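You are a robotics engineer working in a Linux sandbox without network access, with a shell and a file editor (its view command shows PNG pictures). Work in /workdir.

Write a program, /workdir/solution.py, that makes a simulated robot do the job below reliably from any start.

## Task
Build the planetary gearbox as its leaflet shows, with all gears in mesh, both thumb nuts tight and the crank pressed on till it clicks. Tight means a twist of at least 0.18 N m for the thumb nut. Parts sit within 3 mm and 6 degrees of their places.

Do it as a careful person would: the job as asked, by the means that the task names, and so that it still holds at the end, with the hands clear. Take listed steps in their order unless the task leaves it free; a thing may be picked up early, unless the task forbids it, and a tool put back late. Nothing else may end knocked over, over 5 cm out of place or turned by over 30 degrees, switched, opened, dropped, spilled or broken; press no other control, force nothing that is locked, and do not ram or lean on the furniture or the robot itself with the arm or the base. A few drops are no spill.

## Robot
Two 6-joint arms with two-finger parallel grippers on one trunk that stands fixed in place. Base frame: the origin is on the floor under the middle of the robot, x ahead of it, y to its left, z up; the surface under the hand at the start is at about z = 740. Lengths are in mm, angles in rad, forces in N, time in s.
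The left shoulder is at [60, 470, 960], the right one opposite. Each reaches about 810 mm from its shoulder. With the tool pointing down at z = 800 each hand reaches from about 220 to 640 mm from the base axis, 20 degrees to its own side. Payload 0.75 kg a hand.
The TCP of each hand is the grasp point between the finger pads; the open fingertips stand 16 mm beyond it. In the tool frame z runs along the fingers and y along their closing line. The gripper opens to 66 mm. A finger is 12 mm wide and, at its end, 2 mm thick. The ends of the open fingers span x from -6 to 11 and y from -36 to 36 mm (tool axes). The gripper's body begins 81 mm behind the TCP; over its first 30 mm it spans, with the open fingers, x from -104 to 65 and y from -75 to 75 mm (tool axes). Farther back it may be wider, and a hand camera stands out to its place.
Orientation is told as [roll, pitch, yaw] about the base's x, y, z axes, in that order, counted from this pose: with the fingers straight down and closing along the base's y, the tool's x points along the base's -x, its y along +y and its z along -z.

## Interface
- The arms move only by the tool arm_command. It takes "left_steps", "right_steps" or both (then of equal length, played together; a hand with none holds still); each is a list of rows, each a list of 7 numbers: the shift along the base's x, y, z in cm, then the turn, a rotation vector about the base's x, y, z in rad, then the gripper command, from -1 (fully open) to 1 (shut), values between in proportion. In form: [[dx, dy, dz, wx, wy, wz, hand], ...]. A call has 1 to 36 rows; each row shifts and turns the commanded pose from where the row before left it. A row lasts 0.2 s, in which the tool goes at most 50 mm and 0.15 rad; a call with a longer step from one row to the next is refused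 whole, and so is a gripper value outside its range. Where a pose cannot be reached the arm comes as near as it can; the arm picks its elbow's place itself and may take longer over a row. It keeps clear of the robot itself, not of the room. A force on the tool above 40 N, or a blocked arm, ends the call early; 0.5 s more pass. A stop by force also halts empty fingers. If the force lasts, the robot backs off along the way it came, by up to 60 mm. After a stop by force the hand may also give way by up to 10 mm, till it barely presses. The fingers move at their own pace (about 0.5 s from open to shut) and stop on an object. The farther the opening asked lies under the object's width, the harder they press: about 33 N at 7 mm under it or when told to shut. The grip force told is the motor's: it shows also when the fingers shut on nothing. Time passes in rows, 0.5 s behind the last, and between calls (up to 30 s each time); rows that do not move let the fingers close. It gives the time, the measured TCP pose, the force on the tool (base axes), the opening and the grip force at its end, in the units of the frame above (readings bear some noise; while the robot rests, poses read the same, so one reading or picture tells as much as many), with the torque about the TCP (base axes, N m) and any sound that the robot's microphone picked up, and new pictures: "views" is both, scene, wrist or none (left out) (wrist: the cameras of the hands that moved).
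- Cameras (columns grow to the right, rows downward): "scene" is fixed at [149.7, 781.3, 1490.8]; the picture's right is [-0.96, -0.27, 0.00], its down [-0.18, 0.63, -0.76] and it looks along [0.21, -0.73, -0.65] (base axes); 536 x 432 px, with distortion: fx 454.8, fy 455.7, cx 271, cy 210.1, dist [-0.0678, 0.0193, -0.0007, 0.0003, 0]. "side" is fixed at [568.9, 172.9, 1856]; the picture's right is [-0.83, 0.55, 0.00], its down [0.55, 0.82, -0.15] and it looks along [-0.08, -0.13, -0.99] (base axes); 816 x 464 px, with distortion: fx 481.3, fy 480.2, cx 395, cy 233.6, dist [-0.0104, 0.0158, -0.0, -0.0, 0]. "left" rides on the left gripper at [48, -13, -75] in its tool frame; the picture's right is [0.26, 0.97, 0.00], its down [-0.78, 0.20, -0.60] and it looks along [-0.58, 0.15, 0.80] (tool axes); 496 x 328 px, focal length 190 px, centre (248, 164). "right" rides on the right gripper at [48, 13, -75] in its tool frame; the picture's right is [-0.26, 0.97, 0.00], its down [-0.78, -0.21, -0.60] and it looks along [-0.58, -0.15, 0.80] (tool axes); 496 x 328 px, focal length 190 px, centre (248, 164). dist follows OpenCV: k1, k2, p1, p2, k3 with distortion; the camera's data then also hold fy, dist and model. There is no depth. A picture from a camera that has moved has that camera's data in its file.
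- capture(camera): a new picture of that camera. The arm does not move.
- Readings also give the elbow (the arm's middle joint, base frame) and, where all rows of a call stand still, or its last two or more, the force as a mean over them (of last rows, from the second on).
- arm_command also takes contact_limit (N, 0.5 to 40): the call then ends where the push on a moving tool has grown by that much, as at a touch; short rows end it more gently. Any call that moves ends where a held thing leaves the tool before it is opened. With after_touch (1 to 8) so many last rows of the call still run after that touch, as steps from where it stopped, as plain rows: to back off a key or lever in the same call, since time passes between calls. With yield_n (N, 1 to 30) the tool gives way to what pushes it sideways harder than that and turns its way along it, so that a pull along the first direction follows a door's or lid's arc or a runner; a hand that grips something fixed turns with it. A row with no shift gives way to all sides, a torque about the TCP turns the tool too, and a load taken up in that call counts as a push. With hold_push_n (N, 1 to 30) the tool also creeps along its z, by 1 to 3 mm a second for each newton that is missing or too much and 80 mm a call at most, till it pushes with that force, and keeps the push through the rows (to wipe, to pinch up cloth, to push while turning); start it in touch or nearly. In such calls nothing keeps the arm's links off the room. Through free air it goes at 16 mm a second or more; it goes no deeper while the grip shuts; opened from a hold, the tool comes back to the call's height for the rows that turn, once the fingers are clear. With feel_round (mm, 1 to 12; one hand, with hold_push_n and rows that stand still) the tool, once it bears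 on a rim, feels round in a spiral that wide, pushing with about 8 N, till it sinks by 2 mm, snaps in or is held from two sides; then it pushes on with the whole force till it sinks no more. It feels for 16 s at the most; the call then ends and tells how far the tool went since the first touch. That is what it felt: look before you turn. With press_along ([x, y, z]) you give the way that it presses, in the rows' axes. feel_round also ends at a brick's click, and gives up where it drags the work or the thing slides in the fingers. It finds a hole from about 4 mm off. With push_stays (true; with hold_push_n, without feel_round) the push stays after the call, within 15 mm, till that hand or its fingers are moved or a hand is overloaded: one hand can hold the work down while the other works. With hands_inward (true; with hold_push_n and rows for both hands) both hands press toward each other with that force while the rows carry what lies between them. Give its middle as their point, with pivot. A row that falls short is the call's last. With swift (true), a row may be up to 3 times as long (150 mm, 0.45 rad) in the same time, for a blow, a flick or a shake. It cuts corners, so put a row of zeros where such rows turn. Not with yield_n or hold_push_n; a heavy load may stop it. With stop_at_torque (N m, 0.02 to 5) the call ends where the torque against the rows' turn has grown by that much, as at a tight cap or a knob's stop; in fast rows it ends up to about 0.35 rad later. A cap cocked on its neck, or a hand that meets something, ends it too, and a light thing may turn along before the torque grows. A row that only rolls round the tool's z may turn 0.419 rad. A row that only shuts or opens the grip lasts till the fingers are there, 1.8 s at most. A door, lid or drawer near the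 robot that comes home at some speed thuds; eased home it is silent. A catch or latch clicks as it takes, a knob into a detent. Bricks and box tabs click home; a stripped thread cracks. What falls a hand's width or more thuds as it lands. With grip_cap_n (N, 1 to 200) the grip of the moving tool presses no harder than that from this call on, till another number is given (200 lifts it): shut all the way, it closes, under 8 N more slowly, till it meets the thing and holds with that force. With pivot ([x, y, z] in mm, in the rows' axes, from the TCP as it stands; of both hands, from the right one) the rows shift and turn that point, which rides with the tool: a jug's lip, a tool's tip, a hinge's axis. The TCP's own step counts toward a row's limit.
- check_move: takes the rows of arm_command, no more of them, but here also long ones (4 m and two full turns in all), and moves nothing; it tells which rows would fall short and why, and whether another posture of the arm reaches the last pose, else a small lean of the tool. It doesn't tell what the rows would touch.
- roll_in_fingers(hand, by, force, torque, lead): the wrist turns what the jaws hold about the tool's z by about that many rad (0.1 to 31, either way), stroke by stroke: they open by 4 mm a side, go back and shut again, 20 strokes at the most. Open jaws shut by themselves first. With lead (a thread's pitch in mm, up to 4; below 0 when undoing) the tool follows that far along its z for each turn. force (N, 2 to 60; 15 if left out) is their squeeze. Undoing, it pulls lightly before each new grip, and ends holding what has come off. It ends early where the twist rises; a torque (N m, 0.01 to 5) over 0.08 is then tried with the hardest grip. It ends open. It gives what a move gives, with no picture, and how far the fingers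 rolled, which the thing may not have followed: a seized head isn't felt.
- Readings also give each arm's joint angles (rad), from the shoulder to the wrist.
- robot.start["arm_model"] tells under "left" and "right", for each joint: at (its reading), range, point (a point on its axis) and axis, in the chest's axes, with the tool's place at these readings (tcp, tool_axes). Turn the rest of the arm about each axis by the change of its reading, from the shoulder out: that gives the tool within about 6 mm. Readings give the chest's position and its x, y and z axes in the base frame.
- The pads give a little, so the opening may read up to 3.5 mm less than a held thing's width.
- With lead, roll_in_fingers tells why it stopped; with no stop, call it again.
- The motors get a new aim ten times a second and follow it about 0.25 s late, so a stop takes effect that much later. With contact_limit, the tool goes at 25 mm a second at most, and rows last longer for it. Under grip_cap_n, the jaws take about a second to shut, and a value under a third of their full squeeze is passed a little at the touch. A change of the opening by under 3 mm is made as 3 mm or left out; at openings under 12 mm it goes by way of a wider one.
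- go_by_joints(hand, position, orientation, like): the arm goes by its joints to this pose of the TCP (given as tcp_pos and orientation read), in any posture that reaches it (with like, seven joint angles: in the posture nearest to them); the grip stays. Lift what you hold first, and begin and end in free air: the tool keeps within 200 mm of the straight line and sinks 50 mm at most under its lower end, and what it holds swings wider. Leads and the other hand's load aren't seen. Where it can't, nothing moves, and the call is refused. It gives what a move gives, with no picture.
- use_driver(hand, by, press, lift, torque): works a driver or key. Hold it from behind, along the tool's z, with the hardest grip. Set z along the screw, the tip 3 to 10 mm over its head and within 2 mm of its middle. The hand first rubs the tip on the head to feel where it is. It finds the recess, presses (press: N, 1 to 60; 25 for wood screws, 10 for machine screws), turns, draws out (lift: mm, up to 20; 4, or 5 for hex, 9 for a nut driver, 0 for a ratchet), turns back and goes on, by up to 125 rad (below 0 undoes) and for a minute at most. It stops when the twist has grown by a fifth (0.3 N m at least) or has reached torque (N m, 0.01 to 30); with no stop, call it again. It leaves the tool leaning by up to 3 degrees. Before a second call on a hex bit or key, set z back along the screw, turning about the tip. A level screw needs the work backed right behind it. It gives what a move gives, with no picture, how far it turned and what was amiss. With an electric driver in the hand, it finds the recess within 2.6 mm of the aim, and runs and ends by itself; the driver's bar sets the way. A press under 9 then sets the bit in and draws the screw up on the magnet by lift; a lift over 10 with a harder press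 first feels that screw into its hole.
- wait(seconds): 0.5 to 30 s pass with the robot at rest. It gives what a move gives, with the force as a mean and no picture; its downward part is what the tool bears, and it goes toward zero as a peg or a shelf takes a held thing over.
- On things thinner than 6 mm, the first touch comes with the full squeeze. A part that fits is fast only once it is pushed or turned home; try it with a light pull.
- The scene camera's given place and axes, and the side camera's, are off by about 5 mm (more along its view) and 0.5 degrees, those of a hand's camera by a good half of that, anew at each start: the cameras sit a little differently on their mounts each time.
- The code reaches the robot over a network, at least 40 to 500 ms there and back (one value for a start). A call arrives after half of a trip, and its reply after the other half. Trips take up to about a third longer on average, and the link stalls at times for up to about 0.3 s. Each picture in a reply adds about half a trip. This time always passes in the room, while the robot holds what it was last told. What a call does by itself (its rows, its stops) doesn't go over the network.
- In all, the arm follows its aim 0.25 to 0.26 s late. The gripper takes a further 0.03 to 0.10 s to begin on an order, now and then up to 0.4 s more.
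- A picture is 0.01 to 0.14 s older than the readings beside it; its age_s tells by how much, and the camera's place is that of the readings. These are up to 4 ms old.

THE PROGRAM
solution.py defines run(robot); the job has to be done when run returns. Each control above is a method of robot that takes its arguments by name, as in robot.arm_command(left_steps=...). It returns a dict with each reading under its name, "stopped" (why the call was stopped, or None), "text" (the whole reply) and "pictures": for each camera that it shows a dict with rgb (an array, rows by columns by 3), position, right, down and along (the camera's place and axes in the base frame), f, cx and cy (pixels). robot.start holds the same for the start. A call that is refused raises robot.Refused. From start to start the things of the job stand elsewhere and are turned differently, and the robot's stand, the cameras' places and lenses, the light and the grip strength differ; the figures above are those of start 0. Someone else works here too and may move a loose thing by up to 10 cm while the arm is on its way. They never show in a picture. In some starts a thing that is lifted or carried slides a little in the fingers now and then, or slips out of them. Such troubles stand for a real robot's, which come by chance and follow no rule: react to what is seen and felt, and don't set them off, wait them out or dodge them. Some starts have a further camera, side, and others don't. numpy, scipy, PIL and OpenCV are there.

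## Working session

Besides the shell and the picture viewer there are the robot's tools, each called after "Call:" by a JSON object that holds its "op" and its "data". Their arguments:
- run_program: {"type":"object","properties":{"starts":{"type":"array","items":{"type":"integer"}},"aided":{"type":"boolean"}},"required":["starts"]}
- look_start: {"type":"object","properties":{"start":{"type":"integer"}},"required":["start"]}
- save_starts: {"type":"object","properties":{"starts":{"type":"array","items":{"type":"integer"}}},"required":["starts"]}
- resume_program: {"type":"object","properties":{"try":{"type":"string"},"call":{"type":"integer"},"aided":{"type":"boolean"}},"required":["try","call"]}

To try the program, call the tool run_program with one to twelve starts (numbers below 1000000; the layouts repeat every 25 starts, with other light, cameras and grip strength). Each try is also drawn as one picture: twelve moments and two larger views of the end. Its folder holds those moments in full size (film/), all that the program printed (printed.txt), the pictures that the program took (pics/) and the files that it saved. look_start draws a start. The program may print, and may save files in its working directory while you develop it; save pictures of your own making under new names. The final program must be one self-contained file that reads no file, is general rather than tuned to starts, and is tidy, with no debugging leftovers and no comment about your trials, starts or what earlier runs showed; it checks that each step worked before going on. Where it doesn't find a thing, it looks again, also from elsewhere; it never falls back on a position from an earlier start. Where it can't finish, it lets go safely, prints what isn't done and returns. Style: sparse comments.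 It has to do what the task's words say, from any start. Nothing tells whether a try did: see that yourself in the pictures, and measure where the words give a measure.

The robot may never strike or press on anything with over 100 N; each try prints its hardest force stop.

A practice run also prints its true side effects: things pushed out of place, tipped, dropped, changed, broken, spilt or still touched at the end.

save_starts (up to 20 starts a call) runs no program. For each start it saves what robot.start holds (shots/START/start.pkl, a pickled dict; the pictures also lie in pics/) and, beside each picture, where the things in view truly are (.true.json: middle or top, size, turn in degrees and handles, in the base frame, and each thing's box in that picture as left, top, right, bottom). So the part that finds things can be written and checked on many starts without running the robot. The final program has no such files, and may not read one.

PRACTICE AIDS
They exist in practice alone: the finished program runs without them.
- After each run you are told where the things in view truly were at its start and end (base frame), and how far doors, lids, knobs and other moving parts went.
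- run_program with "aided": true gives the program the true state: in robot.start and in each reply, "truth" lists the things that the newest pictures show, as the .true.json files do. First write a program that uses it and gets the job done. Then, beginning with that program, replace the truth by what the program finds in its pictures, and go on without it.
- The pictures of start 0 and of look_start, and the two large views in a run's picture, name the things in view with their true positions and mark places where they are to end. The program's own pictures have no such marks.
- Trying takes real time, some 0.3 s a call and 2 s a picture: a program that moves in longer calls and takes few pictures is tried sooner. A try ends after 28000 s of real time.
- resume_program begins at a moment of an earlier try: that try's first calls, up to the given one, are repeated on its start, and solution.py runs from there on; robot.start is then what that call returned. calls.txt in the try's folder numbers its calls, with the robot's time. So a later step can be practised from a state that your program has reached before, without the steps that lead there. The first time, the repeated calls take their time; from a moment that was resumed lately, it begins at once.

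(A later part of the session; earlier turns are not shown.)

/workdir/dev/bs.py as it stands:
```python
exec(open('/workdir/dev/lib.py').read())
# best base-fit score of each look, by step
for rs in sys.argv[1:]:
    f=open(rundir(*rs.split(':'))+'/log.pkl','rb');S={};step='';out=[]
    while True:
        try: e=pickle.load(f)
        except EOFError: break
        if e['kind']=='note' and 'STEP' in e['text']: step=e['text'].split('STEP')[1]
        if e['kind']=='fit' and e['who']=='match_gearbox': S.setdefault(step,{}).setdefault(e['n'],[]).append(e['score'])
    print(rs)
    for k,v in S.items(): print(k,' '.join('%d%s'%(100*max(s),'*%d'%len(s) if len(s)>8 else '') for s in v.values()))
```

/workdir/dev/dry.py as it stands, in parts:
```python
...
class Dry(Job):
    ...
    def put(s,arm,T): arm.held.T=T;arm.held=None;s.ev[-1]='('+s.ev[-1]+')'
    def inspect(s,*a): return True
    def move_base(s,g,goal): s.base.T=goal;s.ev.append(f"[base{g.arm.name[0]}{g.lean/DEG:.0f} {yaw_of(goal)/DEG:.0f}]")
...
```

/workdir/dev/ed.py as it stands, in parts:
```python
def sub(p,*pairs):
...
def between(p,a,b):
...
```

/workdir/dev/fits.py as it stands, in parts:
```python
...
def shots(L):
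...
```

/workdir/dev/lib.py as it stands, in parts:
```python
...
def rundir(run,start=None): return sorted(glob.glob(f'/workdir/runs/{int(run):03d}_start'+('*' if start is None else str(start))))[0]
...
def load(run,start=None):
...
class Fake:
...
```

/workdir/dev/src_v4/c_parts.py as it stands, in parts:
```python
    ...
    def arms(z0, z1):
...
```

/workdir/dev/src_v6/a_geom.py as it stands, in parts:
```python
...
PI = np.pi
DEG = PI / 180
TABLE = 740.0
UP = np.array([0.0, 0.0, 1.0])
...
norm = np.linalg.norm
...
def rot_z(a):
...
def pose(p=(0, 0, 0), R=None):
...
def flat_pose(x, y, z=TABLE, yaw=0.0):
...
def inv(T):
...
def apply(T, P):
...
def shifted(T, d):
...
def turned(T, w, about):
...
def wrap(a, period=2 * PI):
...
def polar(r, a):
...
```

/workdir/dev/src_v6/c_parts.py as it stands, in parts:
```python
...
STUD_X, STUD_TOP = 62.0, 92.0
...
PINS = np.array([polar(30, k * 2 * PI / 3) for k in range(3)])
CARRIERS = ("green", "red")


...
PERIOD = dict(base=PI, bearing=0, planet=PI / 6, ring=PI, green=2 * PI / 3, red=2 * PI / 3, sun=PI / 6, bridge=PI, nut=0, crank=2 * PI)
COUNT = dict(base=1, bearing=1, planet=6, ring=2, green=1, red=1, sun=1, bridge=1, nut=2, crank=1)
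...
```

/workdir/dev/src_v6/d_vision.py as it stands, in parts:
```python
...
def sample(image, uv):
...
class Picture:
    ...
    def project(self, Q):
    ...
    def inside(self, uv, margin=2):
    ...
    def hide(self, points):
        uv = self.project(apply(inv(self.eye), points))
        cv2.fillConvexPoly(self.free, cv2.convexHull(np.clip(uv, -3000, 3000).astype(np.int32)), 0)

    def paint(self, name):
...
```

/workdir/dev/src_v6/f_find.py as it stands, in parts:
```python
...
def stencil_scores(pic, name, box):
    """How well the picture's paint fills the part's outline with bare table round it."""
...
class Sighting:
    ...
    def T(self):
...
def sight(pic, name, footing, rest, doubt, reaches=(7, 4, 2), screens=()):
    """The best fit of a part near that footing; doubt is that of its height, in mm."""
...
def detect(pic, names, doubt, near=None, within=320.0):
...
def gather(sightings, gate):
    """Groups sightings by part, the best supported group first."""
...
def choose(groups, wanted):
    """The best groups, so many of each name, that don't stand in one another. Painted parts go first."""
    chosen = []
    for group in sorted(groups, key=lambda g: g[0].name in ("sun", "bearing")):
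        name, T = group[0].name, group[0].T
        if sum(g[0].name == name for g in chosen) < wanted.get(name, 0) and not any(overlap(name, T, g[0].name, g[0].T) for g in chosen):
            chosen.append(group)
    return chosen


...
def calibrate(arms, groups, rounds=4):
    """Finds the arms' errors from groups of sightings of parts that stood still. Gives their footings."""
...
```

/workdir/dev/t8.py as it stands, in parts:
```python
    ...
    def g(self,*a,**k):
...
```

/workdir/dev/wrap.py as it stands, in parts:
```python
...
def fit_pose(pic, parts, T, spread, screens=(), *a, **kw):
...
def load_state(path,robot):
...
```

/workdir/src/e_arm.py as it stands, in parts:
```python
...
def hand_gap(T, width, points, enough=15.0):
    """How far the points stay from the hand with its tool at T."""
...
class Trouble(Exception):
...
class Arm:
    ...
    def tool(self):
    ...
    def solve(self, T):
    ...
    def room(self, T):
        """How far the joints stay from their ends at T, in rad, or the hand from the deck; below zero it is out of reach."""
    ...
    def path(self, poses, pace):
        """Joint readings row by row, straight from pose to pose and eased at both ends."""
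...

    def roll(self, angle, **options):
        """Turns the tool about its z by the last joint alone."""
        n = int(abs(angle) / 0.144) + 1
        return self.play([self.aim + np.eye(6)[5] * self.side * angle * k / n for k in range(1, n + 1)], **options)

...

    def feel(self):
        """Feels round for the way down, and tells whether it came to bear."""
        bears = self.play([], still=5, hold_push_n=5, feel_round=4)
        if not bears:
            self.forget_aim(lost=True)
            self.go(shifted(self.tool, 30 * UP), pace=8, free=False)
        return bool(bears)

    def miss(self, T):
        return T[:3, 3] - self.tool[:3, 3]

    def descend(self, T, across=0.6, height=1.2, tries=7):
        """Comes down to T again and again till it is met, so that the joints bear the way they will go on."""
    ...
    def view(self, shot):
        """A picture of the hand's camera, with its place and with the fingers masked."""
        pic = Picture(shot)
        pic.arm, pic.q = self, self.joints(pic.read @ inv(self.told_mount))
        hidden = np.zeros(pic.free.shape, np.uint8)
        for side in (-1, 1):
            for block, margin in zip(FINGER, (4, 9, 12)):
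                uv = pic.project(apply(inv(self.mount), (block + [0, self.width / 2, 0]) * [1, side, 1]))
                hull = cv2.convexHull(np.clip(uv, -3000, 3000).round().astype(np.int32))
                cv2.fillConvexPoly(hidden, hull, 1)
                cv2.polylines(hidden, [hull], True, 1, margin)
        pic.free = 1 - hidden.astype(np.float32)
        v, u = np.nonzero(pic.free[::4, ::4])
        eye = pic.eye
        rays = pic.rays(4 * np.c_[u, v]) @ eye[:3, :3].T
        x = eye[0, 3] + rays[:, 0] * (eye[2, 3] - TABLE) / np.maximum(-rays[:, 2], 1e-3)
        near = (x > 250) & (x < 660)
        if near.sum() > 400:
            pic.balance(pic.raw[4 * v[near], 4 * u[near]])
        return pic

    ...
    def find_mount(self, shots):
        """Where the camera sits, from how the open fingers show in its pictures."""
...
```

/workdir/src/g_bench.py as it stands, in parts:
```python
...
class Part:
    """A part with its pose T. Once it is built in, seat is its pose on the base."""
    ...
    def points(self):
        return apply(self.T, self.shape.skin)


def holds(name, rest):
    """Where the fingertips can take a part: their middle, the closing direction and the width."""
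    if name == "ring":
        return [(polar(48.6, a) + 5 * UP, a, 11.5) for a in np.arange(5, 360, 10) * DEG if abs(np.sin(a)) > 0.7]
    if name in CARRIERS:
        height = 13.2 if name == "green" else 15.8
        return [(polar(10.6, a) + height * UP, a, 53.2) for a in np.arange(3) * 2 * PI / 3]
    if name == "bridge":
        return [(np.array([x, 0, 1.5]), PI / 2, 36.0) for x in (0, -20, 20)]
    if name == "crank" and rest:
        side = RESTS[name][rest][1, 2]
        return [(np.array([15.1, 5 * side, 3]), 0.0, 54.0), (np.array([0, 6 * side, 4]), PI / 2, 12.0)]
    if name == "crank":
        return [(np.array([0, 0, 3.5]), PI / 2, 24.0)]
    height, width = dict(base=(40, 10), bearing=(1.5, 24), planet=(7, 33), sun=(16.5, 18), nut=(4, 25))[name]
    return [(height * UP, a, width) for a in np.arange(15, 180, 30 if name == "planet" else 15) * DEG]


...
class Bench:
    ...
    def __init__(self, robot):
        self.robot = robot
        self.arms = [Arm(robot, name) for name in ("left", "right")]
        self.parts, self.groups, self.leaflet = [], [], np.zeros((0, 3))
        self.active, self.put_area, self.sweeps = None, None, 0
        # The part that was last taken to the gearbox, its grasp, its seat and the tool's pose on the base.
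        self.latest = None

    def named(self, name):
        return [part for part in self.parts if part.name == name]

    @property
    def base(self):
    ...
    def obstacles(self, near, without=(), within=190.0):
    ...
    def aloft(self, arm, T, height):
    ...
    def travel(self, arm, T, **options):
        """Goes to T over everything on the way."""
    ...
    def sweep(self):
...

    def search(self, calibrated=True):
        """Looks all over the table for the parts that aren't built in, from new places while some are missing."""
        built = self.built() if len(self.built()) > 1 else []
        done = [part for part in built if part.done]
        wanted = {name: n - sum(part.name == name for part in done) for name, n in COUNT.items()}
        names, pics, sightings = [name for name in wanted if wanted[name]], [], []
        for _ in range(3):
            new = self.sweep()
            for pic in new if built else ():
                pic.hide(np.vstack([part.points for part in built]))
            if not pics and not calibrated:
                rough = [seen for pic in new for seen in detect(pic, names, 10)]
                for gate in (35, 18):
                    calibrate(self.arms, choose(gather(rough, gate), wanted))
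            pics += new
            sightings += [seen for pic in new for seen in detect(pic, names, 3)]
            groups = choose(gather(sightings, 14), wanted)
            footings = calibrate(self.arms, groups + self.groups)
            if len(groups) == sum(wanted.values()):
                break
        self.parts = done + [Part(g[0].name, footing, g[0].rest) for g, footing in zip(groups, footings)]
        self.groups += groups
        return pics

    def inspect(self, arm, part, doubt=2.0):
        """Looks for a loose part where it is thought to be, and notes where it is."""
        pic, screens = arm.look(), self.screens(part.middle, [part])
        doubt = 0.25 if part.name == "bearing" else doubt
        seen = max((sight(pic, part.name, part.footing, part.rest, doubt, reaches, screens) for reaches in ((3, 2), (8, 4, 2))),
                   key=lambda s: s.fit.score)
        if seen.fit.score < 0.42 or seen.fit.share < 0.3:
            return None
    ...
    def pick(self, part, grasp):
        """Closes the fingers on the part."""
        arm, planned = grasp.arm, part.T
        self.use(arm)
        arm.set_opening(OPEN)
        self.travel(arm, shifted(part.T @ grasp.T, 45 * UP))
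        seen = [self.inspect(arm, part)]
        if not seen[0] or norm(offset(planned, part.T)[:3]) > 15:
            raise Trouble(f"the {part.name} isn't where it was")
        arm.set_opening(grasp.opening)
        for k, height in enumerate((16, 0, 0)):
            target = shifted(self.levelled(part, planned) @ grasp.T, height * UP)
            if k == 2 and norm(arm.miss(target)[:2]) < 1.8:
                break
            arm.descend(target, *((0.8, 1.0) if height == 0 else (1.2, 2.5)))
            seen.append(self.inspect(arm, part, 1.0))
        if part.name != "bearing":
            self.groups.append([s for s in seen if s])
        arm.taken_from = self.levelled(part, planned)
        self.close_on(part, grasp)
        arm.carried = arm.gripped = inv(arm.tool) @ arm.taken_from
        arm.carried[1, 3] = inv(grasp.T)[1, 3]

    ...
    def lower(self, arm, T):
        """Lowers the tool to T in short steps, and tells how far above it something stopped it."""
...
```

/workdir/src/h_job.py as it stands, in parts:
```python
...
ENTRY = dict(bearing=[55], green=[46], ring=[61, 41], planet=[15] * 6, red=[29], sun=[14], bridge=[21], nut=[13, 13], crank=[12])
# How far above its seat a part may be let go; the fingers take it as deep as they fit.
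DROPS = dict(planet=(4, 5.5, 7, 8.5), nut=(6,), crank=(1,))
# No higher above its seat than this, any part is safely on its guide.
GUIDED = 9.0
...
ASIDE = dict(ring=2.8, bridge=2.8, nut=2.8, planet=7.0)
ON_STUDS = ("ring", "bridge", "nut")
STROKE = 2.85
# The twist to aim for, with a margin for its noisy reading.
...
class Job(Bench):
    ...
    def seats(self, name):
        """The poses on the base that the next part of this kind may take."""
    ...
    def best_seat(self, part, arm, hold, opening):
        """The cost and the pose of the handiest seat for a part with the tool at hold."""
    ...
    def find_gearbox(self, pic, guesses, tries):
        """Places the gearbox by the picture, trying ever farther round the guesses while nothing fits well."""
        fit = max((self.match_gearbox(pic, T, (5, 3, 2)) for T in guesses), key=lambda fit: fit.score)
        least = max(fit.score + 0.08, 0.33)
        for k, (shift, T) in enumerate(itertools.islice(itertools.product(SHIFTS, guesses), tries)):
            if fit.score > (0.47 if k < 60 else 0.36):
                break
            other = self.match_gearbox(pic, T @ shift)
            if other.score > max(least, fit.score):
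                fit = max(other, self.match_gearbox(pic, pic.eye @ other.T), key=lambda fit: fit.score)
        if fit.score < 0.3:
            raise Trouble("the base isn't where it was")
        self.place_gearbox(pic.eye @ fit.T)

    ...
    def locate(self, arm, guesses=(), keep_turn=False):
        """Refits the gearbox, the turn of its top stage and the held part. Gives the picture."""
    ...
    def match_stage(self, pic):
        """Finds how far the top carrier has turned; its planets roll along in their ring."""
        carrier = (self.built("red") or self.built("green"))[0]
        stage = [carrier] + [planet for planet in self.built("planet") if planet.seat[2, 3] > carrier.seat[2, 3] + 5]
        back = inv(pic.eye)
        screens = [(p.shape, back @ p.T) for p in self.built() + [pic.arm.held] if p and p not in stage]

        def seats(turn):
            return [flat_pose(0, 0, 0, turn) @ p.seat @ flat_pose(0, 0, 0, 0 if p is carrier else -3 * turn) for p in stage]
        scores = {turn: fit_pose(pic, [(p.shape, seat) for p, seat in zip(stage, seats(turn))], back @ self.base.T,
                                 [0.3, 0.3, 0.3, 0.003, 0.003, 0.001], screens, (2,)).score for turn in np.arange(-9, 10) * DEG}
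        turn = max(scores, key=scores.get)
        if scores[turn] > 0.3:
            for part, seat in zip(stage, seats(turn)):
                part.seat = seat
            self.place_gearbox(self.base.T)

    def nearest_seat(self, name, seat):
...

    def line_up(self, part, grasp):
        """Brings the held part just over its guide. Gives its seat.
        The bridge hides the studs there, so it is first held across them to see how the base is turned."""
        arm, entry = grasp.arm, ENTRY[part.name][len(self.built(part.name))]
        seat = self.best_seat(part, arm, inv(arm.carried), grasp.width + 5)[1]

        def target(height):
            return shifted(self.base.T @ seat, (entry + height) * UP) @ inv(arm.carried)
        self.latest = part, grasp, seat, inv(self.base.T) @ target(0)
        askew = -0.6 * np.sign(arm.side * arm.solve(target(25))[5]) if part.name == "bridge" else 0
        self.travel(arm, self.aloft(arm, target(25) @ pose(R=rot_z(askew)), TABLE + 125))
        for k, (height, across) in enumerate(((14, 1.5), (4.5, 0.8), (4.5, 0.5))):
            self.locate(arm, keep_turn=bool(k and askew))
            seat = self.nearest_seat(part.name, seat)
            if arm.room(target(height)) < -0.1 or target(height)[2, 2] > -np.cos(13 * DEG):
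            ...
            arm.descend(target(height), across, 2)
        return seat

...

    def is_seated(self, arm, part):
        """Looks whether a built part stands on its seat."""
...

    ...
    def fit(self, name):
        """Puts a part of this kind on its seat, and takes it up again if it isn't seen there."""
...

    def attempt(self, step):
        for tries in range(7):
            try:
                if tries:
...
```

```bash
cd /workdir; python3 dev/catch.py '04[0-3]' ring bridge | cut -c1-200 | head -24; cat > dev/bias.py <<'E'
exec(open('/workdir/dev/lib.py').read())
import re
exec(open('/workdir/dev/wrap.py').read().split("DEBUG=[False];PROXY=[None]")[1].split('def hook')[0])
rows={}
for d in sorted(glob.glob('/workdir/runs/%s_start*'%sys.argv[1])):
    if not os.path.exists(d+'/notes.txt'): continue
    L=open(d+'/notes.txt').read().split('\n');S=sorted(int(f.split('state')[-1][:-4]) for f in glob.glob(d+'/state*.pkl'))
    for l in L:
        m=re.match(r'\[(\d+)\] inserted (\w+) \[(.*)\]',l)
        if m:
            n=int(m.group(1));off=np.array(m.group(3).split(),float);s=[x for x in S if n<=x<n+40]
            try: B=load_state(f'{d}/state{s[0]}.pkl',None);part,g,seat,left=B.latest
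            except Exception as e: continue
            if part.name==m.group(2): rows.setdefault(part.name,[]).append((left[:3,:3].T@off)[:2])
for k,v in rows.items(): print(k,len(v),'mean',np.mean(v,0),'med',np.median(v,0),'sd',np.std(v,0))
E
python3 dev/bias.py '04[0-3]'
```

```text
/041_start0 [491] 4 the ring 57.0 F+[-0.3,-0.1,-6.5] 57.8 F+[-1.2,1.0,-44.1] 0.9
041_start15 [711] 14 the bridge 20.1 F+[-0.1,-2.2,-5.6] 20.3 F+[-2.1,0.2,-20.5]
041_start16 [203] 4 the ring 59.8 F+[0.2,0.2,-57.6]
041_start16 [550] 14 the bridge 20.6 F+[3.0,-2.2,-21.3] 17.1 F+[0.6,-1.7,-17.6]
041_start18 [361] 9 the ring 17.2 F+[-0.9,-0.1,-18.8]
041_start18 [631] 14 the bridge 20.2 F+[-3.8,4.7,-21.3] 20.1 F+[-1.8,3.4,-20.7]
/043_start1 [225] 4 the ring 58.9 1.4
/043_start1 [584] 14 the bridge 15.2 -0.3
043_start20 [246] 4 the ring 58.2 60.2 0.6
bearing {'n': 19, 'first': 16, 'F+': 1, 'F-': 2}
green {'n': 16, 'first': 16, 'F+': 0, 'F-': 0}
ring {'n': 31, 'first': 26, 'F+': 4, 'F-': 0}
planet {'n': 89, 'first': 62, 'F+': 21, 'F-': 15}
red {'n': 15, 'first': 13, 'F+': 2, 'F-': 1}
sun {'n': 13, 'first': 7, 'F+': 7, 'F-': 4}
bridge {'n': 13, 'first': 9, 'F+': 6, 'F-': 0}
nut {'n': 26, 'first': 26, 'F+': 0, 'F-': 0}
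crank {'n': 13, 'first': 13, 'F+': 0, 'F-': 0}
bearing 14 mean [-0.48  0.07] med [-0.45  0.16] sd [0.57 0.66]
green 12 mean [-0.55 -0.09] med [-0.78 -0.08] sd [0.76 0.91]
ring 23 mean [-0.07 -0.25] med [-0.09 -0.22] sd [0.55 0.76]
planet 64 mean [-0.46 -0.12] med [-0.13 -0.1 ] sd [1.19 1.12]
red 11 mean [-0.54  0.31] med [-0.45  0.45] sd [1.11 0.99]
sun 10 mean [-0.66 -0.26] med [-0.47  0.07] sd [1.26 1.22]
bridge 10 mean [-0.2   0.08] med [0.  0.2] sd [0.96 0.82]
nut 20 mean [-0.49  0.13] med [-0.48  0.13] sd [0.62 0.55]
crank 9 mean [-0.76 -0.36] med [-0.93 -0.33] sd [0.63 0.98]
```

```bash
cd /workdir; python3 dev/bs.py 043:1 043:2 043:3 043:20 043:23 041:0 041:16 041:17 041:18 041:21 041:15 040:6 040:11 040:13 | awk '/^0/{printf "\n%s",$0;next} $1<=4 {printf " |%s",$0}' | sed 's/the //g' | cut -c1-260; echo; python3 dev/bs.py 043:1 043:3 043:20 041:18 | awk '/^0/{printf "\n%s",$0;next} $1>4 {printf " |%s",$0}' | sed 's/the //g' | cut -c1-900
```

```text
043:1 | 2 bearing 78 78 74 80 76 77 76 | 3 green 83 74 77 82 | 4 ring 76 74 72 76 75 73 74
043:2 | 2 bearing 83 88 83 79 | 3 green 90 84 84 78 | 4 ring 74 79 82 79
043:3 | 2 bearing 77 73 80 75 | 3 green 82 77 79 77 | 4 ring 75 76 73 71
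043:20 | 2 bearing 88 88 90 84 | 3 green 79 76 75 77 | 4 ring 80 83 85 84 86 85 86 86 84 77
043:23 | 2 bearing 73 75 75 77 | 3 green 82 77 79 77 82 77 80 82 79 78 80 80
041:0 | 2 bearing 82 81 82 83 | 3 green 83 78 78 77 | 4 ring 85 77 82 80 81 81 81 82 83 77 79 76 43*61 44*61 41*61 74 82 83 84 79 83 80 80 82 79 75 78
041:16 | 2 bearing 86 86 84 80 | 3 green 78 79 78 75 | 4 ring 74 70 68 66
041:17 | 2 bearing 75 73 76 78 | 3 green 89 85 84 79 | 4 ring 77 81 85 77
041:18 | 2 bearing 75 76 71 80 | 3 green 86 80 82 79 | 4 ring 75 74 77 78
041:21 | 2 bearing 78 80 82 80 | 3 green 81 85 79 79 | 4 ring 79 82 83 75
041:15 | 2 bearing 69 64 68 70 | 3 green 83 87 84 79 | 4 ring 73 76 78 74
040:6 | 2 bearing 76 72 73 76 | 3 green 72 70 67 70 | 4 ring 80 84 82 73
040:11 | 2 bearing 80 75 73 78 | 3 green 82 74 78 80 | 4 ring 82 85 85 78
040:13 | 2 bearing 79 78 79 82 | 3 green 82 81 81 79 | 4 ring 76 77 80 73


043:1 | 5 planet 72 66 63 77 | 6 planet 78 74 74 77 | 7 planet 72 68 64 72 | 8 red 67 64 64 69 | 9 ring 66 67 68 61 | 10 planet 55 51 54 55 | 11 planet 49 48 45*61 52 | 12 planet 44*61 40*61 39*61 51 | 13 sun 56 56 54 55 | 14 bridge 57 65 61 54 62 62 64 | 15 nut 70 70 73 65 | 16 tightening nut 68 60 62 63 64 64 65 64 64 63 64 | 17 nut 66 65 64 64 | 18 tightening nut 62 59 60 62 60 60 60 60 64 66 62 | 19 crank 61 61 62 63 60 61 60
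043:3 | 5 planet 73 71 69 63 | 6 planet 64 56 54 76 | 7 planet 68 64 63 72 | 8 red 66 67 65 69 | 9 ring 55 59 62 52 | 10 planet 44*61 41*61 40*61 48 | 11 planet 56 55 54 56 | 12 planet 44*61 41*61 40*61 48 | 13 sun 52 50 53 52 51 52 52 | 14 bridge 54 49 53 52 | 15 nut 59 56 57 60 | 16 tightening nut 58 54 54 53 53 52 55 54 55 53 | 17 nut 61 60 60 59 | 18 tightening nut 58 50 49 51 50 51 51 54 51 60 | 19 crank 59 58 55 60 57 58 57
043:20 | 5 planet 73 67 66 75 | 6 planet 75 72 68 78 | 7 planet 64 57 53 66 | 8 red 76 76 77 78 | 9 ring 78 79 78 73 | 10 planet 44*61 41*61 39*61 49 | 11 planet 51 48 47 58 | 12 planet 50*61 49*61 48 51 49*61 49 55 53 54 58 | 13 sun 55 52 53 55 | 14 bridge 54 58 60 55 | 15 nut 63 64 64 62 | 16 tightening nut 63 60 57 63 64 61 60 61 64 62 68 | 17 nut 69 68 69 67 | 18 tightening nut 67 63 62 61 63 62 62 62 63 67 | 19 crank 56 59 58 61 60 60 63
041:18 | 5 planet 74 72 67 76 | 6 planet 73 64 60 64 57 52 70 | 7 planet 63 62 58 71 | 8 red 62 62 65 66 | 9 ring 62 62 63 57 | 10 planet 44*61 42*61 42*61 43*61 42*61 43*61 47 | 11 planet 44*61 42*61 42*61 49 | 12 planet 57 57 53 57 | 13 sun 52 52 48 50 | 14 bridge 49 49*61 47*61 50*61 47 47*61 47 58 54 50*61 45*61 48 50*61 47*61 46*61 | 15 nut 61 60 63 61 | 16 tightening nut 59 51 52 50 50 49 50 53 53 57 | 17 nut 54 54 52 53 | 18 tightening nut 60 65 63 66 64 59 62 66 65 61 | 19 crank 56 52 55 52 51 52 54
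```

```bash
cd /workdir; cp -r src dev/src_v7; cat dev/ed.py; cat src/b_shape.py; sed -n 1,97p src/a_geom.py | grep -n "^def \|^[A-Z]" 
```

```text
def sub(p,*pairs):
    s=open(p).read()
    for a,b in pairs:
        assert s.count(a)==1,(p,a,s.count(a))
        s=s.replace(a,b)
    open(p,'w').write(s)
def between(p,a,b):
    s=open(p).read();i=s.index(a);return s[i:s.index(b,i)] if b else s[i:]
A,B,C,D,E,F,G,H=('/workdir/src/'+n+'.py' for n in 'a_geom b_shape c_parts d_vision e_arm f_find g_bench h_job'.split())


# ---------------------------------------------------------------- shapes

class Shape:
    """A part made of upright cylinders (x, y, r, z0, z1), convex blocks and bores.

    It keeps sample points along its edges, and voxels to tell what it hides."""
    CELL = 0.5

    def __init__(self, paint, rounds=(), blocks=(), bores=(), metal=(), spacing=1.6):
        self.paint, self.spacing = paint, spacing
        self.rounds = [(*c, True) for c in rounds] + [(*c, False) for c in metal]
        corners = [np.array([[x - r, y - r, z0], [x + r, y + r, z1]]) for x, y, r, z0, z1, _ in self.rounds]
        corners = np.vstack(corners + list(blocks))
        self.low, self.high = corners.min(0), corners.max(0)
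        self.origin = self.low - 2 * self.CELL
        self.solid = np.zeros(((self.high - self.origin) / self.CELL).astype(int) + 3, bool)
        edges = []
        for x, y, r, z0, z1, painted in self.rounds:
            self._fill_round(x, y, r, z0, z1, True)
            edges += [self._rim(x, y, r, z0, 1, -1, painted), self._rim(x, y, r, z1, 1, 1, painted)]
        cut = [(x, y, r, z0, z1, False) for x, y, r, z0, z1 in bores]
        for c in cut:
            self._fill_round(*c)
        for block in blocks:
            edges += self._add_block(block)
        for c in cut:
            if c[2] < 20:
                self._fill_round(*c)
        for x, y, r, z0, z1 in bores:
            edges += [self._rim(x, y, r, z0, -1, -1, True), self._rim(x, y, r, z1, -1, 1, True)]
        edges = np.vstack(edges)
        P, N1, N2 = edges[:, :3], edges[:, 6:9], edges[:, 9:12]
        free = ~self.holds(P + 0.7 * N1 - 0.3 * N2) & ~self.holds(P + 0.7 * N2 - 0.3 * N1)
        blunt = (N1 * N2).sum(1) > 0.5
        self.edges = edges[np.where(blunt, ~self.holds(P + 0.6 * unit(N1 + N2)), free)]
        sides = [self._rim(x, y, r, z, 1, 1, 0)[:, :3] for x, y, r, z0, z1, _ in self.rounds for z in np.arange(z0 + 4, z1, 6)]
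        skin = np.vstack([self.edges[:, :3], *sides])
        self.skin = skin[np.unique((skin / 3).round(), axis=0, return_index=True)[1]]

    def _cells(self, low, high):
        a, b = ((np.array([low, high]) - self.origin) / self.CELL).astype(int)
        box = tuple(slice(max(i, 0), min(j + 1, n)) for i, j, n in zip(a, b, self.solid.shape))
        axes = [(np.arange(s.start, s.stop) + 0.5) * self.CELL + o for s, o in zip(box, self.origin)]
        return self.solid[box], np.meshgrid(*axes, indexing="ij", sparse=True)

    def _fill_round(self, x, y, r, z0, z1, value):
        cells, (X, Y, Z) = self._cells([x - r, y - r, z0], [x + r, y + r, z1])
        cells[((X - x) ** 2 + (Y - y) ** 2 < r * r) & (Z > z0) & (Z < z1)] = value

    def _rim(self, x, y, r, z, outward, upward, painted):
        a = np.linspace(0, 2 * PI, max(16, int(2 * PI * r / self.spacing)), endpoint=False)
        c, s, o = np.cos(a), np.sin(a), np.zeros(len(a))
        return np.c_[x + r * c, y + r * s, o + z, -s, c, o, outward * c, outward * s, o, o, o, o + upward, o + painted]

    def _add_block(self, V):
        hull = ConvexHull(V)
        cells, (X, Y, Z) = self._cells(V.min(0), V.max(0))
        inside = True
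        for a, b, c, d in np.unique(hull.equations.round(5), axis=0):
            inside = inside & (a * X + b * Y + c * Z + d < 0)
        cells |= inside
        edges = []
        for i, others in enumerate(hull.neighbors):
            for j in others[others > i]:
                n1, n2 = hull.equations[i, :3], hull.equations[j, :3]
                if n1 @ n2 < 0.99:
                    a, b = V[np.intersect1d(hull.simplices[i], hull.simplices[j])]
                    n = int(norm(b - a) / self.spacing + 0.3)
                    along = (np.arange(n)[:, None] + 0.5) / max(n, 1)
                    edges.append(np.c_[a + along * (b - a), np.tile(np.r_[unit(b - a), n1, n2, 1], (n, 1))])
        return edges

    def holds(self, P):
        i = ((P - self.origin) / self.CELL).astype(np.int32)
        np.clip(i, 0, np.array(self.solid.shape, np.int32) - 1, out=i)
        return self.solid[i[..., 0], i[..., 1], i[..., 2]]

    def blocks_rays(self, eye, P, beyond=False):
        """Whether the part lies on the way from the eye to each point (or behind it)."""
        length = norm(P - eye, axis=1)
        D = (P - eye) / length[:, None] + 1e-9
        a, b = (self.low - eye) / D, (self.high - eye) / D
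        near, far = np.maximum(np.minimum(a, b).max(1), 0), np.maximum(a, b).min(1)
        near, far = (np.maximum(near, length), far) if beyond else (near, np.minimum(far, length))
        hit = np.zeros(len(P), bool)
        k = np.flatnonzero(far > near)
        if len(k):
            n = int(min((far - near)[k].max() / 0.9, 70)) + 2
            t = near[k, None] + (far - near)[k, None] * np.linspace(0, 1, n)
            hit[k] = self.holds(eye + t[..., None] * D[k, None]).any(1)
        return hit

    def outline(self, eye):
        """The edge points seen from the eye: place, tangent, outward direction, and whether
        the part's paint ends there."""
        rows = [self.edges]
        for x, y, r, z0, z1, painted in self.rounds:
            d = eye[:2] - [x, y]
            if norm(d) > r + 1:
                z = np.arange(z0 + 1, z1 - 0.5, self.spacing)
                for side in (-1, 1):
                    n = polar(1, heading(d) + side * np.arccos(r / norm(d)))
                    toward = 0.1 * np.r_[unit(d), 0]
                    row = np.r_[x + r * n[0], y + r * n[1], 0, UP, n + toward, n - toward, painted]
                    rows.append(row + np.outer(z, np.eye(13)[2]))
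        E = np.vstack(rows)
        view = unit(eye - E[:, :3])
        f1, f2 = (E[:, 6:9] * view).sum(1), (E[:, 9:12] * view).sum(1)
        rim = (f1 > 0) != (f2 > 0)
        crease = (np.minimum(f1, f2) > 0.15) & ((E[:, 6:9] * E[:, 9:12]).sum(1) < 0.3)
        keep = (rim | crease) & (np.abs((E[:, 3:6] * view).sum(1)) < 0.97)
        E, view, rim = E[keep], view[keep], rim[keep]
        P, mean = E[:, :3], unit(E[:, 6:9] + E[:, 9:12])
        out = unit(np.cross(E[:, 3:6], view))
        out *= np.where((out * mean).sum(1) < 0, -1, 1)[:, None]
        probe = P + 0.6 * np.where(rim[:, None], out, mean)
        seen = ~self.blocks_rays(eye, probe)
        border = rim & (E[:, 12] > 0) & ~self.blocks_rays(eye, probe + 0.3 * out, beyond=True)
        return P[seen], E[seen, 3:6], out[seen], border[seen]


def slab(outline, z0, z1):
    return np.array([[x, y, z] for z in (z0, z1) for x, y in outline], float)


def around(block, n):
    return [block @ rot_z(2 * PI * k / n).T for k in range(n)]


def tooth(root, tip, root_half, tip_half, height, point, drop):
    """A tooth on the x axis, with pointed ends."""
    flanks = slab([(root, -root_half), (root, root_half), (tip, -tip_half), (tip, tip_half)], point, height - point)
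    return np.vstack([flanks, [[root, 0, 0], [root, 0, height], [tip, 0, drop], [tip, 0, height - drop]]])
10:PI = np.pi
11:DEG = PI / 180
12:TABLE = 740.0
13:UP = np.array([0.0, 0.0, 1.0])
14:DOWN = np.diag([-1.0, 1.0, -1.0])
20:def rot(w):
24:def rotvec(R):
30:def rot_y(a):
34:def rot_z(a):
38:def pose(p=(0, 0, 0), R=None):
46:def flat_pose(x, y, z=TABLE, yaw=0.0):
50:def inv(T):
54:def apply(T, P):
58:def nudged(T, x):
63:def offset(A, B):
68:def shifted(T, d):
72:def turned(T, w, about):
76:def unit(v):
80:def wrap(a, period=2 * PI):
84:def heading(v):
88:def yaw_of(T):
92:def on_table(T):
96:def polar(r, a):
```

```bash
cd /workdir; cat > /tmp/e1.py <<'E'
exec(open('/workdir/dev/ed.py').read())
sub(E,(between(E,'    def feel(self):','    def miss(self'),''),
 ('''    def roll(self, angle, **options):
        """Turns the tool about its z by the last joint alone."""
        n = int(abs(angle) / 0.144) + 1''','''    def roll(self, angle, pace=0.144, **options):
        """Turns the tool about its z by the last joint alone."""
        n = int(abs(angle) / pace) + 1'''))
sub(H,('DROPS = dict(planet=(4, 5.5, 7, 8.5), nut=(6,), crank=(1,))','DROPS = dict(planet=(4, 5.5, 7, 8.5), red=(6,), nut=(6,), crank=(1,))'),
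 ('''ON_STUDS = ("ring", "bridge", "nut")
''','''# Where to aim beside the seat, try by try: along the tool's x and y, and turned, in mm at the studs.
NUDGES = [-0.5, 0, 0] + 1.4 * np.array([(0, 0, 0), (0, 0, 0), (-1, 0, 0), (1, 0, 0), (0, 0, 1), (0, 0, -1), (0, 1, 0), (0, -1, 0),
                                        (-2, 0, 0), (2, 0, 0), (0, 0, 2), (0, 0, -2)])
# The score of a good fit of the gearbox, by the number of its rings.
GOOD_FIT = (0.62, 0.5, 0.37)
'''),
 ('''        least = max(fit.score + 0.08, 0.33)
''','''        least, good = max(fit.score + 0.08, 0.33), GOOD_FIT[sum(ring.done for ring in self.built("ring"))]
'''),
 ('if fit.score > (0.47 if k < 60 else 0.36):','if fit.score > good + 0.1 * (k < 60):'),
 (between(H,'        scores = {turn: fit_pose(pic, [(p.shape, seat)','            for part, seat in zip(stage'),
'''
        def score(turn):
            parts = [(p.shape, seat) for p, seat in zip(stage, seats(turn))]
            return fit_pose(pic, parts, back @ self.base.T, [0.3, 0.3, 0.3, 0.003, 0.003, 0.001], screens, (2,)).score
        for most in (9, 60):
            best, turn = max((score(turn), turn) for turn in np.arange(-most, most + 1) * DEG)
            if best > 0.3:
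                break
        if best > 0.21:
'''),
 (between(H,'    def line_up(self','    def is_seated'),'''    def line_up(self, part, grasp, nudge):
        """Brings the held part just over its guide. Gives its seat and the tool's pose for it.
        The bridge hides the studs there, so it is first held across them to see how the base is turned."""
        arm, entry = grasp.arm, ENTRY[part.name][len(self.built(part.name))]
        seat = self.best_seat(part, arm, inv(arm.carried), grasp.width + 5)[1]

        def target(height):
            T = self.base.T @ seat @ flat_pose(0, 0, entry + height, nudge[2] / STUD_X)
            return T @ inv(arm.carried) @ pose([*nudge[:2], 0])
        self.latest = part, grasp, seat, inv(self.base.T) @ target(0)
        askew = -0.6 * np.sign(arm.side * arm.solve(target(25))[5]) if part.name == "bridge" else 0
        self.travel(arm, self.aloft(arm, target(25) @ pose(R=rot_z(askew)), TABLE + 125))
        for k, (height, across) in enumerate(((14, 1.5), (4.5, 0.8), (4.5, 0.5))):
            self.locate(arm, keep_turn=bool(k and askew))
            seat = self.nearest_seat(part.name, seat)
            if arm.room(target(height)) < -0.1 or target(height)[2, 2] > -np.cos(13 * DEG):
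                raise Trouble(f"the {part.name} has turned too far in the fingers")
            arm.descend(target(height), across, 2)
        return seat, target(-entry)

    def twist_in(self, arm, T):
        """Turns a caught part to and fro till it sinks, and lowers it on to T."""
        caught = arm.tool[2, 3]
        for angle in (0.1, -0.2, 0.3, -0.4):
            if arm.roll(angle, pace=0.04) or arm.tool[2, 3] < caught - 2.5:
                break
        self.lower(arm, T)

    def insert(self, part, grasp):
        """Lowers the held part to its seat, and lines it up anew while it catches. Gives that seat."""
        arm = grasp.arm
        for nudge in NUDGES:
            seat, seated = self.line_up(part, grasp, nudge)
            others = self.obstacles(self.base.middle, [part])
            for drop in DROPS.get(part.name, [0]):
                T = shifted(seated, drop * UP)
                if hand_gap(T, grasp.width + 5, others) > 0.5:
                    break
            slack = min(4, GUIDED - drop)
            if self.lower(arm, T) > slack and PERIOD[part.name] < PI:
                self.twist_in(arm, T)
            miss = arm.miss(T)
            if -miss[2] < slack and norm(miss[:2]) < ASIDE.get(part.name, 4.5):
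                return seat
        raise Trouble(f"the {part.name} doesn't go in")

'''),
 ('''    def attempt(self, step):
''','''    def attempt(self, step):
        self.empty_spots = []
'''))
sub(G,('''        height = 13.2 if name == "green" else 15.8
        return [(polar(10.6, a) + height * UP, a, 53.2) for a in np.arange(3) * 2 * PI / 3]''',
'''        back, height = (23.7, 4) if name == "green" else (17.1, 9.5)
        return [(polar((37.3 - back) / 2, a) + height * UP, a, 37.3 + back) for a in np.arange(3) * 2 * PI / 3]'''),
 ('''        return apply(self.T, self.shape.skin)

''','''        return apply(self.T, self.shape.skin)

    def hide_in(self, pic):
        """Masks the part in the picture; the base's plate, post and studs one by one."""
        x, _, z = self.shape.skin.T
        piece = np.where(z > 11, (x / STUD_X).round(), 2) * (self.name == "base")
        for k in np.unique(piece):
            pic.hide(self.points[piece == k])

'''),
 ('''        self.latest = None

    def named''','''        self.latest = None
        # Where a close look didn't show the part that was sought: its name and place.
        self.empty_spots = []

    def named'''),
 (between(G,'    def search(self','    def inspect'),'''    def search(self, calibrated=True):
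        """Looks all over the table for the parts that aren't built in, from new places while some are missing.
        Bare metal is sought last, with all else masked."""
        built = self.built() if len(self.built()) > 1 else []
        done = [part for part in built if part.done]
        wanted = {name: n - sum(part.name == name for part in done) for name, n in COUNT.items()}
        plain, metal = ([name for name in wanted if wanted[name] and (name in METAL) == bare] for bare in (False, True))
        pics, sightings = [], []
        for empty in (self.empty_spots, self.empty_spots, []):
            new = self.sweep()
            if not pics and not calibrated:
                rough = [seen for pic in new for seen in detect(pic, plain, 10)]
                for gate in (35, 18):
                    calibrate(self.arms, choose(gather(rough, gate), wanted))
            pics += new
            masked, known = [pic.arm.view(pic.shot) for pic in new], built
            for names in (plain, metal):
                for pic, part in itertools.product(masked, known):
                    part.hide_in(pic)
                sightings += [seen for pic in masked for seen in detect(pic, names, 3)]
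                likely = [s for s in sightings if all(s.name != name or norm(s.spot - spot) > 15 for name, spot in empty)]
                groups = choose(gather(likely, 14), wanted)
                found = [Part(g[0].name, footing, g[0].rest) for g, footing in zip(groups, calibrate(self.arms, groups + self.groups))]
                known = [part for part in found if part.name not in METAL]
            if len(groups) == sum(wanted.values()):
                break
        self.parts = done + found
        self.groups += groups
        return pics

'''),
 ('''        if not seen[0] or norm(''','''        self.empty_spots += [] if seen[0] else [(part.name, planned[:2, 3])]
        if not seen[0] or norm('''))
sub(F,('key=lambda g: g[0].name in ("sun", "bearing")','key=lambda g: g[0].name in METAL'))
sub(C,('CARRIERS = ("green", "red")\n','CARRIERS, METAL = ("green", "red"), ("sun", "bearing")\n'))
sub(D,('''        cv2.fillConvexPoly(self.free, cv2.convexHull(np.clip(uv, -3000, 3000).astype(np.int32)), 0)
''','''        hull = cv2.convexHull(np.clip(uv, -3000, 3000).round().astype(np.int32))
        cv2.fillConvexPoly(self.free, hull, 0)
        cv2.polylines(self.free, [hull], True, 0, 2)
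'''))
E
python3 /tmp/e1.py; cat > dev/srch.py <<'E'
exec(open('/workdir/dev/lib.py').read())
exec(open('/workdir/dev/wrap.py').read().split("DEBUG=[False];PROXY=[None]")[1].split('def hook')[0])
np.set_printoptions(precision=0,suppress=True)
# srch.py RUN:START A B: replay a search on the logged pictures
def sweeps(rs,A,B):
    d=rundir(*rs.split(':'));f=open(d+'/log.pkl','rb');shots=[];st=None
    while True:
        try: e=pickle.load(f)
        except EOFError: break
        if e['kind']=='start': st=e['reply']
        if e['kind']=='call' and e['n']>B: break
        if e['kind']=='call' and e['name']=='capture' and e['n']>=A: h=e['args']['camera'];shots.append((h,e['reply']['pictures'][h]))
    S=[x for x in (int(p.split('state')[-1][:-4]) for p in glob.glob(d+'/state*.pkl')) if x<=A]
    if S: J=load_state(f'{d}/state{max(S)}.pkl',None)
    else:
        J=Job(Fake(st))
        for a in J.arms:
            k=next(i for i,s in enumerate(shots) if s[0]==a.name);a.find_mount([st['pictures'][a.name],shots.pop(k)[1]])
    J.empty_spots=[]
    for a in J.arms: a.width=65.9
    todo=[[J.arms[h=='right'].view(s) for h,s in shots[k:k+20]] for k in range(0,len(shots),20)]
    J.sweep=lambda:todo.pop(0) if todo else []
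    return J,bool(S)
if __name__=='__main__':
    J,cal=sweeps(sys.argv[1],int(sys.argv[2]),int(sys.argv[3]));t=time.time();n=len(J.groups)
    J.search(cal);print(len(J.parts),'%.0fs'%(time.time()-t),[(g[0].name,g[0].rest,g[0].spot,len(g),round(sum(s.weight for s in g),2)) for g in J.groups[n:] if g[0].name in sys.argv[4:]])
E
python3 dev/srch.py 043:15 109 149 bearing sun & python3 dev/srch.py 043:15 152 193 bearing sun; wait; python3 dev/srch.py 043:19 1 91 bearing sun & python3 dev/srch.py 043:15 1 49 bearing sun; wait
```

```text
17 23s [('bearing', 0, array([329.,  64.]), 4, np.float64(0.79)), ('sun', 0, array([ 588., -243.]), 1, np.float64(0.2))]
17 23s [('bearing', 0, array([330.,  62.]), 2, np.float64(0.65)), ('sun', 0, array([ 588., -243.]), 1, np.float64(0.16))]
17 33s [('bearing', 0, array([ 345., -295.]), 3, np.float64(0.66)), ('sun', 0, array([ 390., -238.]), 1, np.float64(0.28))]
17 35s [('bearing', 0, array([411., 123.]), 4, np.float64(1.12)), ('sun', 0, array([ 588., -244.]), 1, np.float64(0.17))]
```

```bash
cd /workdir; cat > dev/srch2.py <<'E'
exec(open('/workdir/dev/srch.py').read().split("if __name__")[0])
_ch=choose;LAST=[None]
def choose(groups,wanted):
    LAST[0]=groups;return _ch(groups,wanted)
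for rs in sys.argv[1:]:
    J,cal=sweeps(rs,1,49)
    try: J.search(cal)
    except Exception as e: print(rs,repr(e))
    print(rs,len(J.parts),' | '.join(nm+' '+' '.join('%s n%d w%.2f s%.2f'%(g[0].spot,len(g),sum(s.weight for s in g),g[0].fit.score) for g in [g for g in LAST[0] if g[0].name==nm][:2]) for nm in METAL),flush=True)
E
export OMP_NUM_THREADS=1; python3 dev/srch2.py 043:1 043:2 043:3 043:19 043:20 041:0 041:16 & python3 dev/srch2.py 043:15 043:23 043:24 041:17 041:18 041:21 040:6; wait
```

```text
043:15 17 sun [ 588. -244.] n1 w0.17 s0.64 [409. 122.] n1 w0.05 s0.36 | bearing [411. 123.] n4 w1.12 s0.83 [ 583. -252.] n1 w0.07 s0.50
043:1 17 sun [ 301. -167.] n1 w0.18 s0.73 [646. -65.] n4 w0.16 s0.38 | bearing [651. -62.] n4 w0.76 s0.76 [ 426. -334.] n1 w0.03 s0.47
043:23 17 sun [ 433. -193.] n2 w0.30 s0.64 [273. 108.] n1 w0.08 s0.39 | bearing [273. 108.] n2 w0.63 s0.87 [ 437. -190.] n2 w0.14 s0.57
043:2 17 sun [289.  38.] n1 w0.24 s0.65 [ 631. -109.] n1 w0.06 s0.39 | bearing [ 633. -107.] n2 w0.54 s0.81 [450. 436.] n1 w0.12 s0.67
043:24 17 sun [423. -59.] n2 w0.13 s0.39 [ 319. -159.] n1 w0.12 s0.51 | bearing [424. -58.] n1 w0.44 s0.85 [ 324. -155.] n1 w0.12 s0.48
043:3 17 sun [ 516. -352.] n5 w0.74 s0.61 | bearing [659. -78.] n4 w0.80 s0.75 [ 516. -342.] n1 w0.10 s0.46
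041:17 17 sun [ 388. -328.] n2 w0.31 s0.64 | bearing [587. 106.] n6 w1.30 s0.79 [ 399. -318.] n1 w0.12 s0.57
043:19 17 sun [ 390. -238.] n1 w0.28 s0.70 | bearing [ 345. -295.] n3 w0.66 s0.76 [749. 420.] n1 w0.09 s0.50
041:18 17 sun [ 441. -341.] n1 w0.05 s0.43 | bearing [ 551. -353.] n4 w0.86 s0.76 [ 447. -331.] n1 w0.10 s0.50
043:20 17 sun [ 570. -107.] n3 w0.71 s0.70 [ 572. -125.] n1 w0.04 s0.39 | bearing [308. 258.] n3 w0.86 s0.75 [ 572. -118.] n2 w0.12 s0.46
041:21 17 sun [317. -28.] n1 w0.08 s0.48 [ 593. -154.] n1 w0.05 s0.36 | bearing [ 597. -154.] n4 w0.79 s0.81 [322. -25.] n2 w0.20 s0.61
041:0 17 sun [272. -51.] n1 w0.26 s0.67 | bearing [ 411. -175.] n1 w0.24 s0.80 [624. 112.] n2 w0.08 s0.45
040:6 17 sun [ 293. -142.] n2 w0.29 s0.69 [610.  60.] n1 w0.04 s0.34 | bearing [613.  59.] n6 w1.11 s0.77 [ 608. -204.] n2 w0.11 s0.69
041:16 16 sun [574.  97.] n1 w0.06 s0.37 | bearing [576.  98.] n8 w1.69 s0.80 [ 541. -238.] n1 w0.04 s0.52
```

```bash
cd /workdir; cat > dev/srch3.py <<'E'
exec(open('/workdir/dev/srch.py').read().split("if __name__")[0])
TRUE={'043:15':(586,-244),'043:24':(317,-161),'041:18':(441,-341),'041:21':(317,-28),'043:1':(302,-167),'043:2':(287,38)}
for rs in sys.argv[1:]:
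    J,cal=sweeps(rs,1,49);sw=J.sweep;keep=[]
    J.sweep=lambda:(keep.append(sw()),keep[-1])[1]
    J.search(cal);p=np.array(TRUE[rs],float);out=[]
    for pic in keep[0]:
        Q=apply(inv(pic.eye),[*p,750]);uv=pic.project(Q)
        if not(Q[2]>20 and pic.inside(uv,10) and sample(pic.free,uv[None,None])[0,0]>.5) or norm(Q)>420: continue
        for part in J.parts:
            if part.name not in METAL: part.hide_in(pic)
        box=np.array([p-50,p+50]);sc=[np.nanmax(np.nan_to_num(s,nan=-1)) for _,_,_,s in stencil_scores(pic,'sun',box)]
        s=sight(pic,'sun',flat_pose(*p),0,3);b=sight(pic,'bearing',flat_pose(*p),0,3)
        out.append('d%.0f st%.2f f%.2f/%.2f sh%.2f'%(norm(Q),max(sc,default=-1),s.fit.score,b.fit.score,s.fit.share))
    print(rs,' | '.join(out),flush=True)
E
export OMP_NUM_THREADS=1; python3 dev/srch3.py 043:15 043:24 043:1 & python3 dev/srch3.py 041:18 041:21 043:2; wait; python3 dev/where.py 041:18 1 49 441 -341 755 6
```

```text
041:18 d332 st0.55 f0.63/0.58 sh0.94 | d287 st0.62 f0.52/0.50 sh0.91 | d366 st0.61 f0.64/0.53 sh1.00 | d390 st0.57 f0.60/0.47 sh1.00
043:15 d406 st0.41 f0.73/0.60 sh1.00 | d277 st0.46 f0.65/0.52 sh1.00 | d314 st0.53 f0.65/0.55 sh1.00
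041:21 
043:24 d375 st0.36 f0.74/0.52 sh1.00 | d383 st0.18 f0.72/0.54 sh1.00 | d270 st0.51 f0.68/0.64 sh1.00
043:2 d261 st0.59 f0.65/0.57 sh1.00 | d303 st0.53 f0.67/0.61 sh0.81
043:1 d370 st0.56 f0.73/0.51 sh0.89 | d382 st0.36 f0.70/0.56 sh1.00 | d264 st0.55 f0.71/0.57 sh1.00
```

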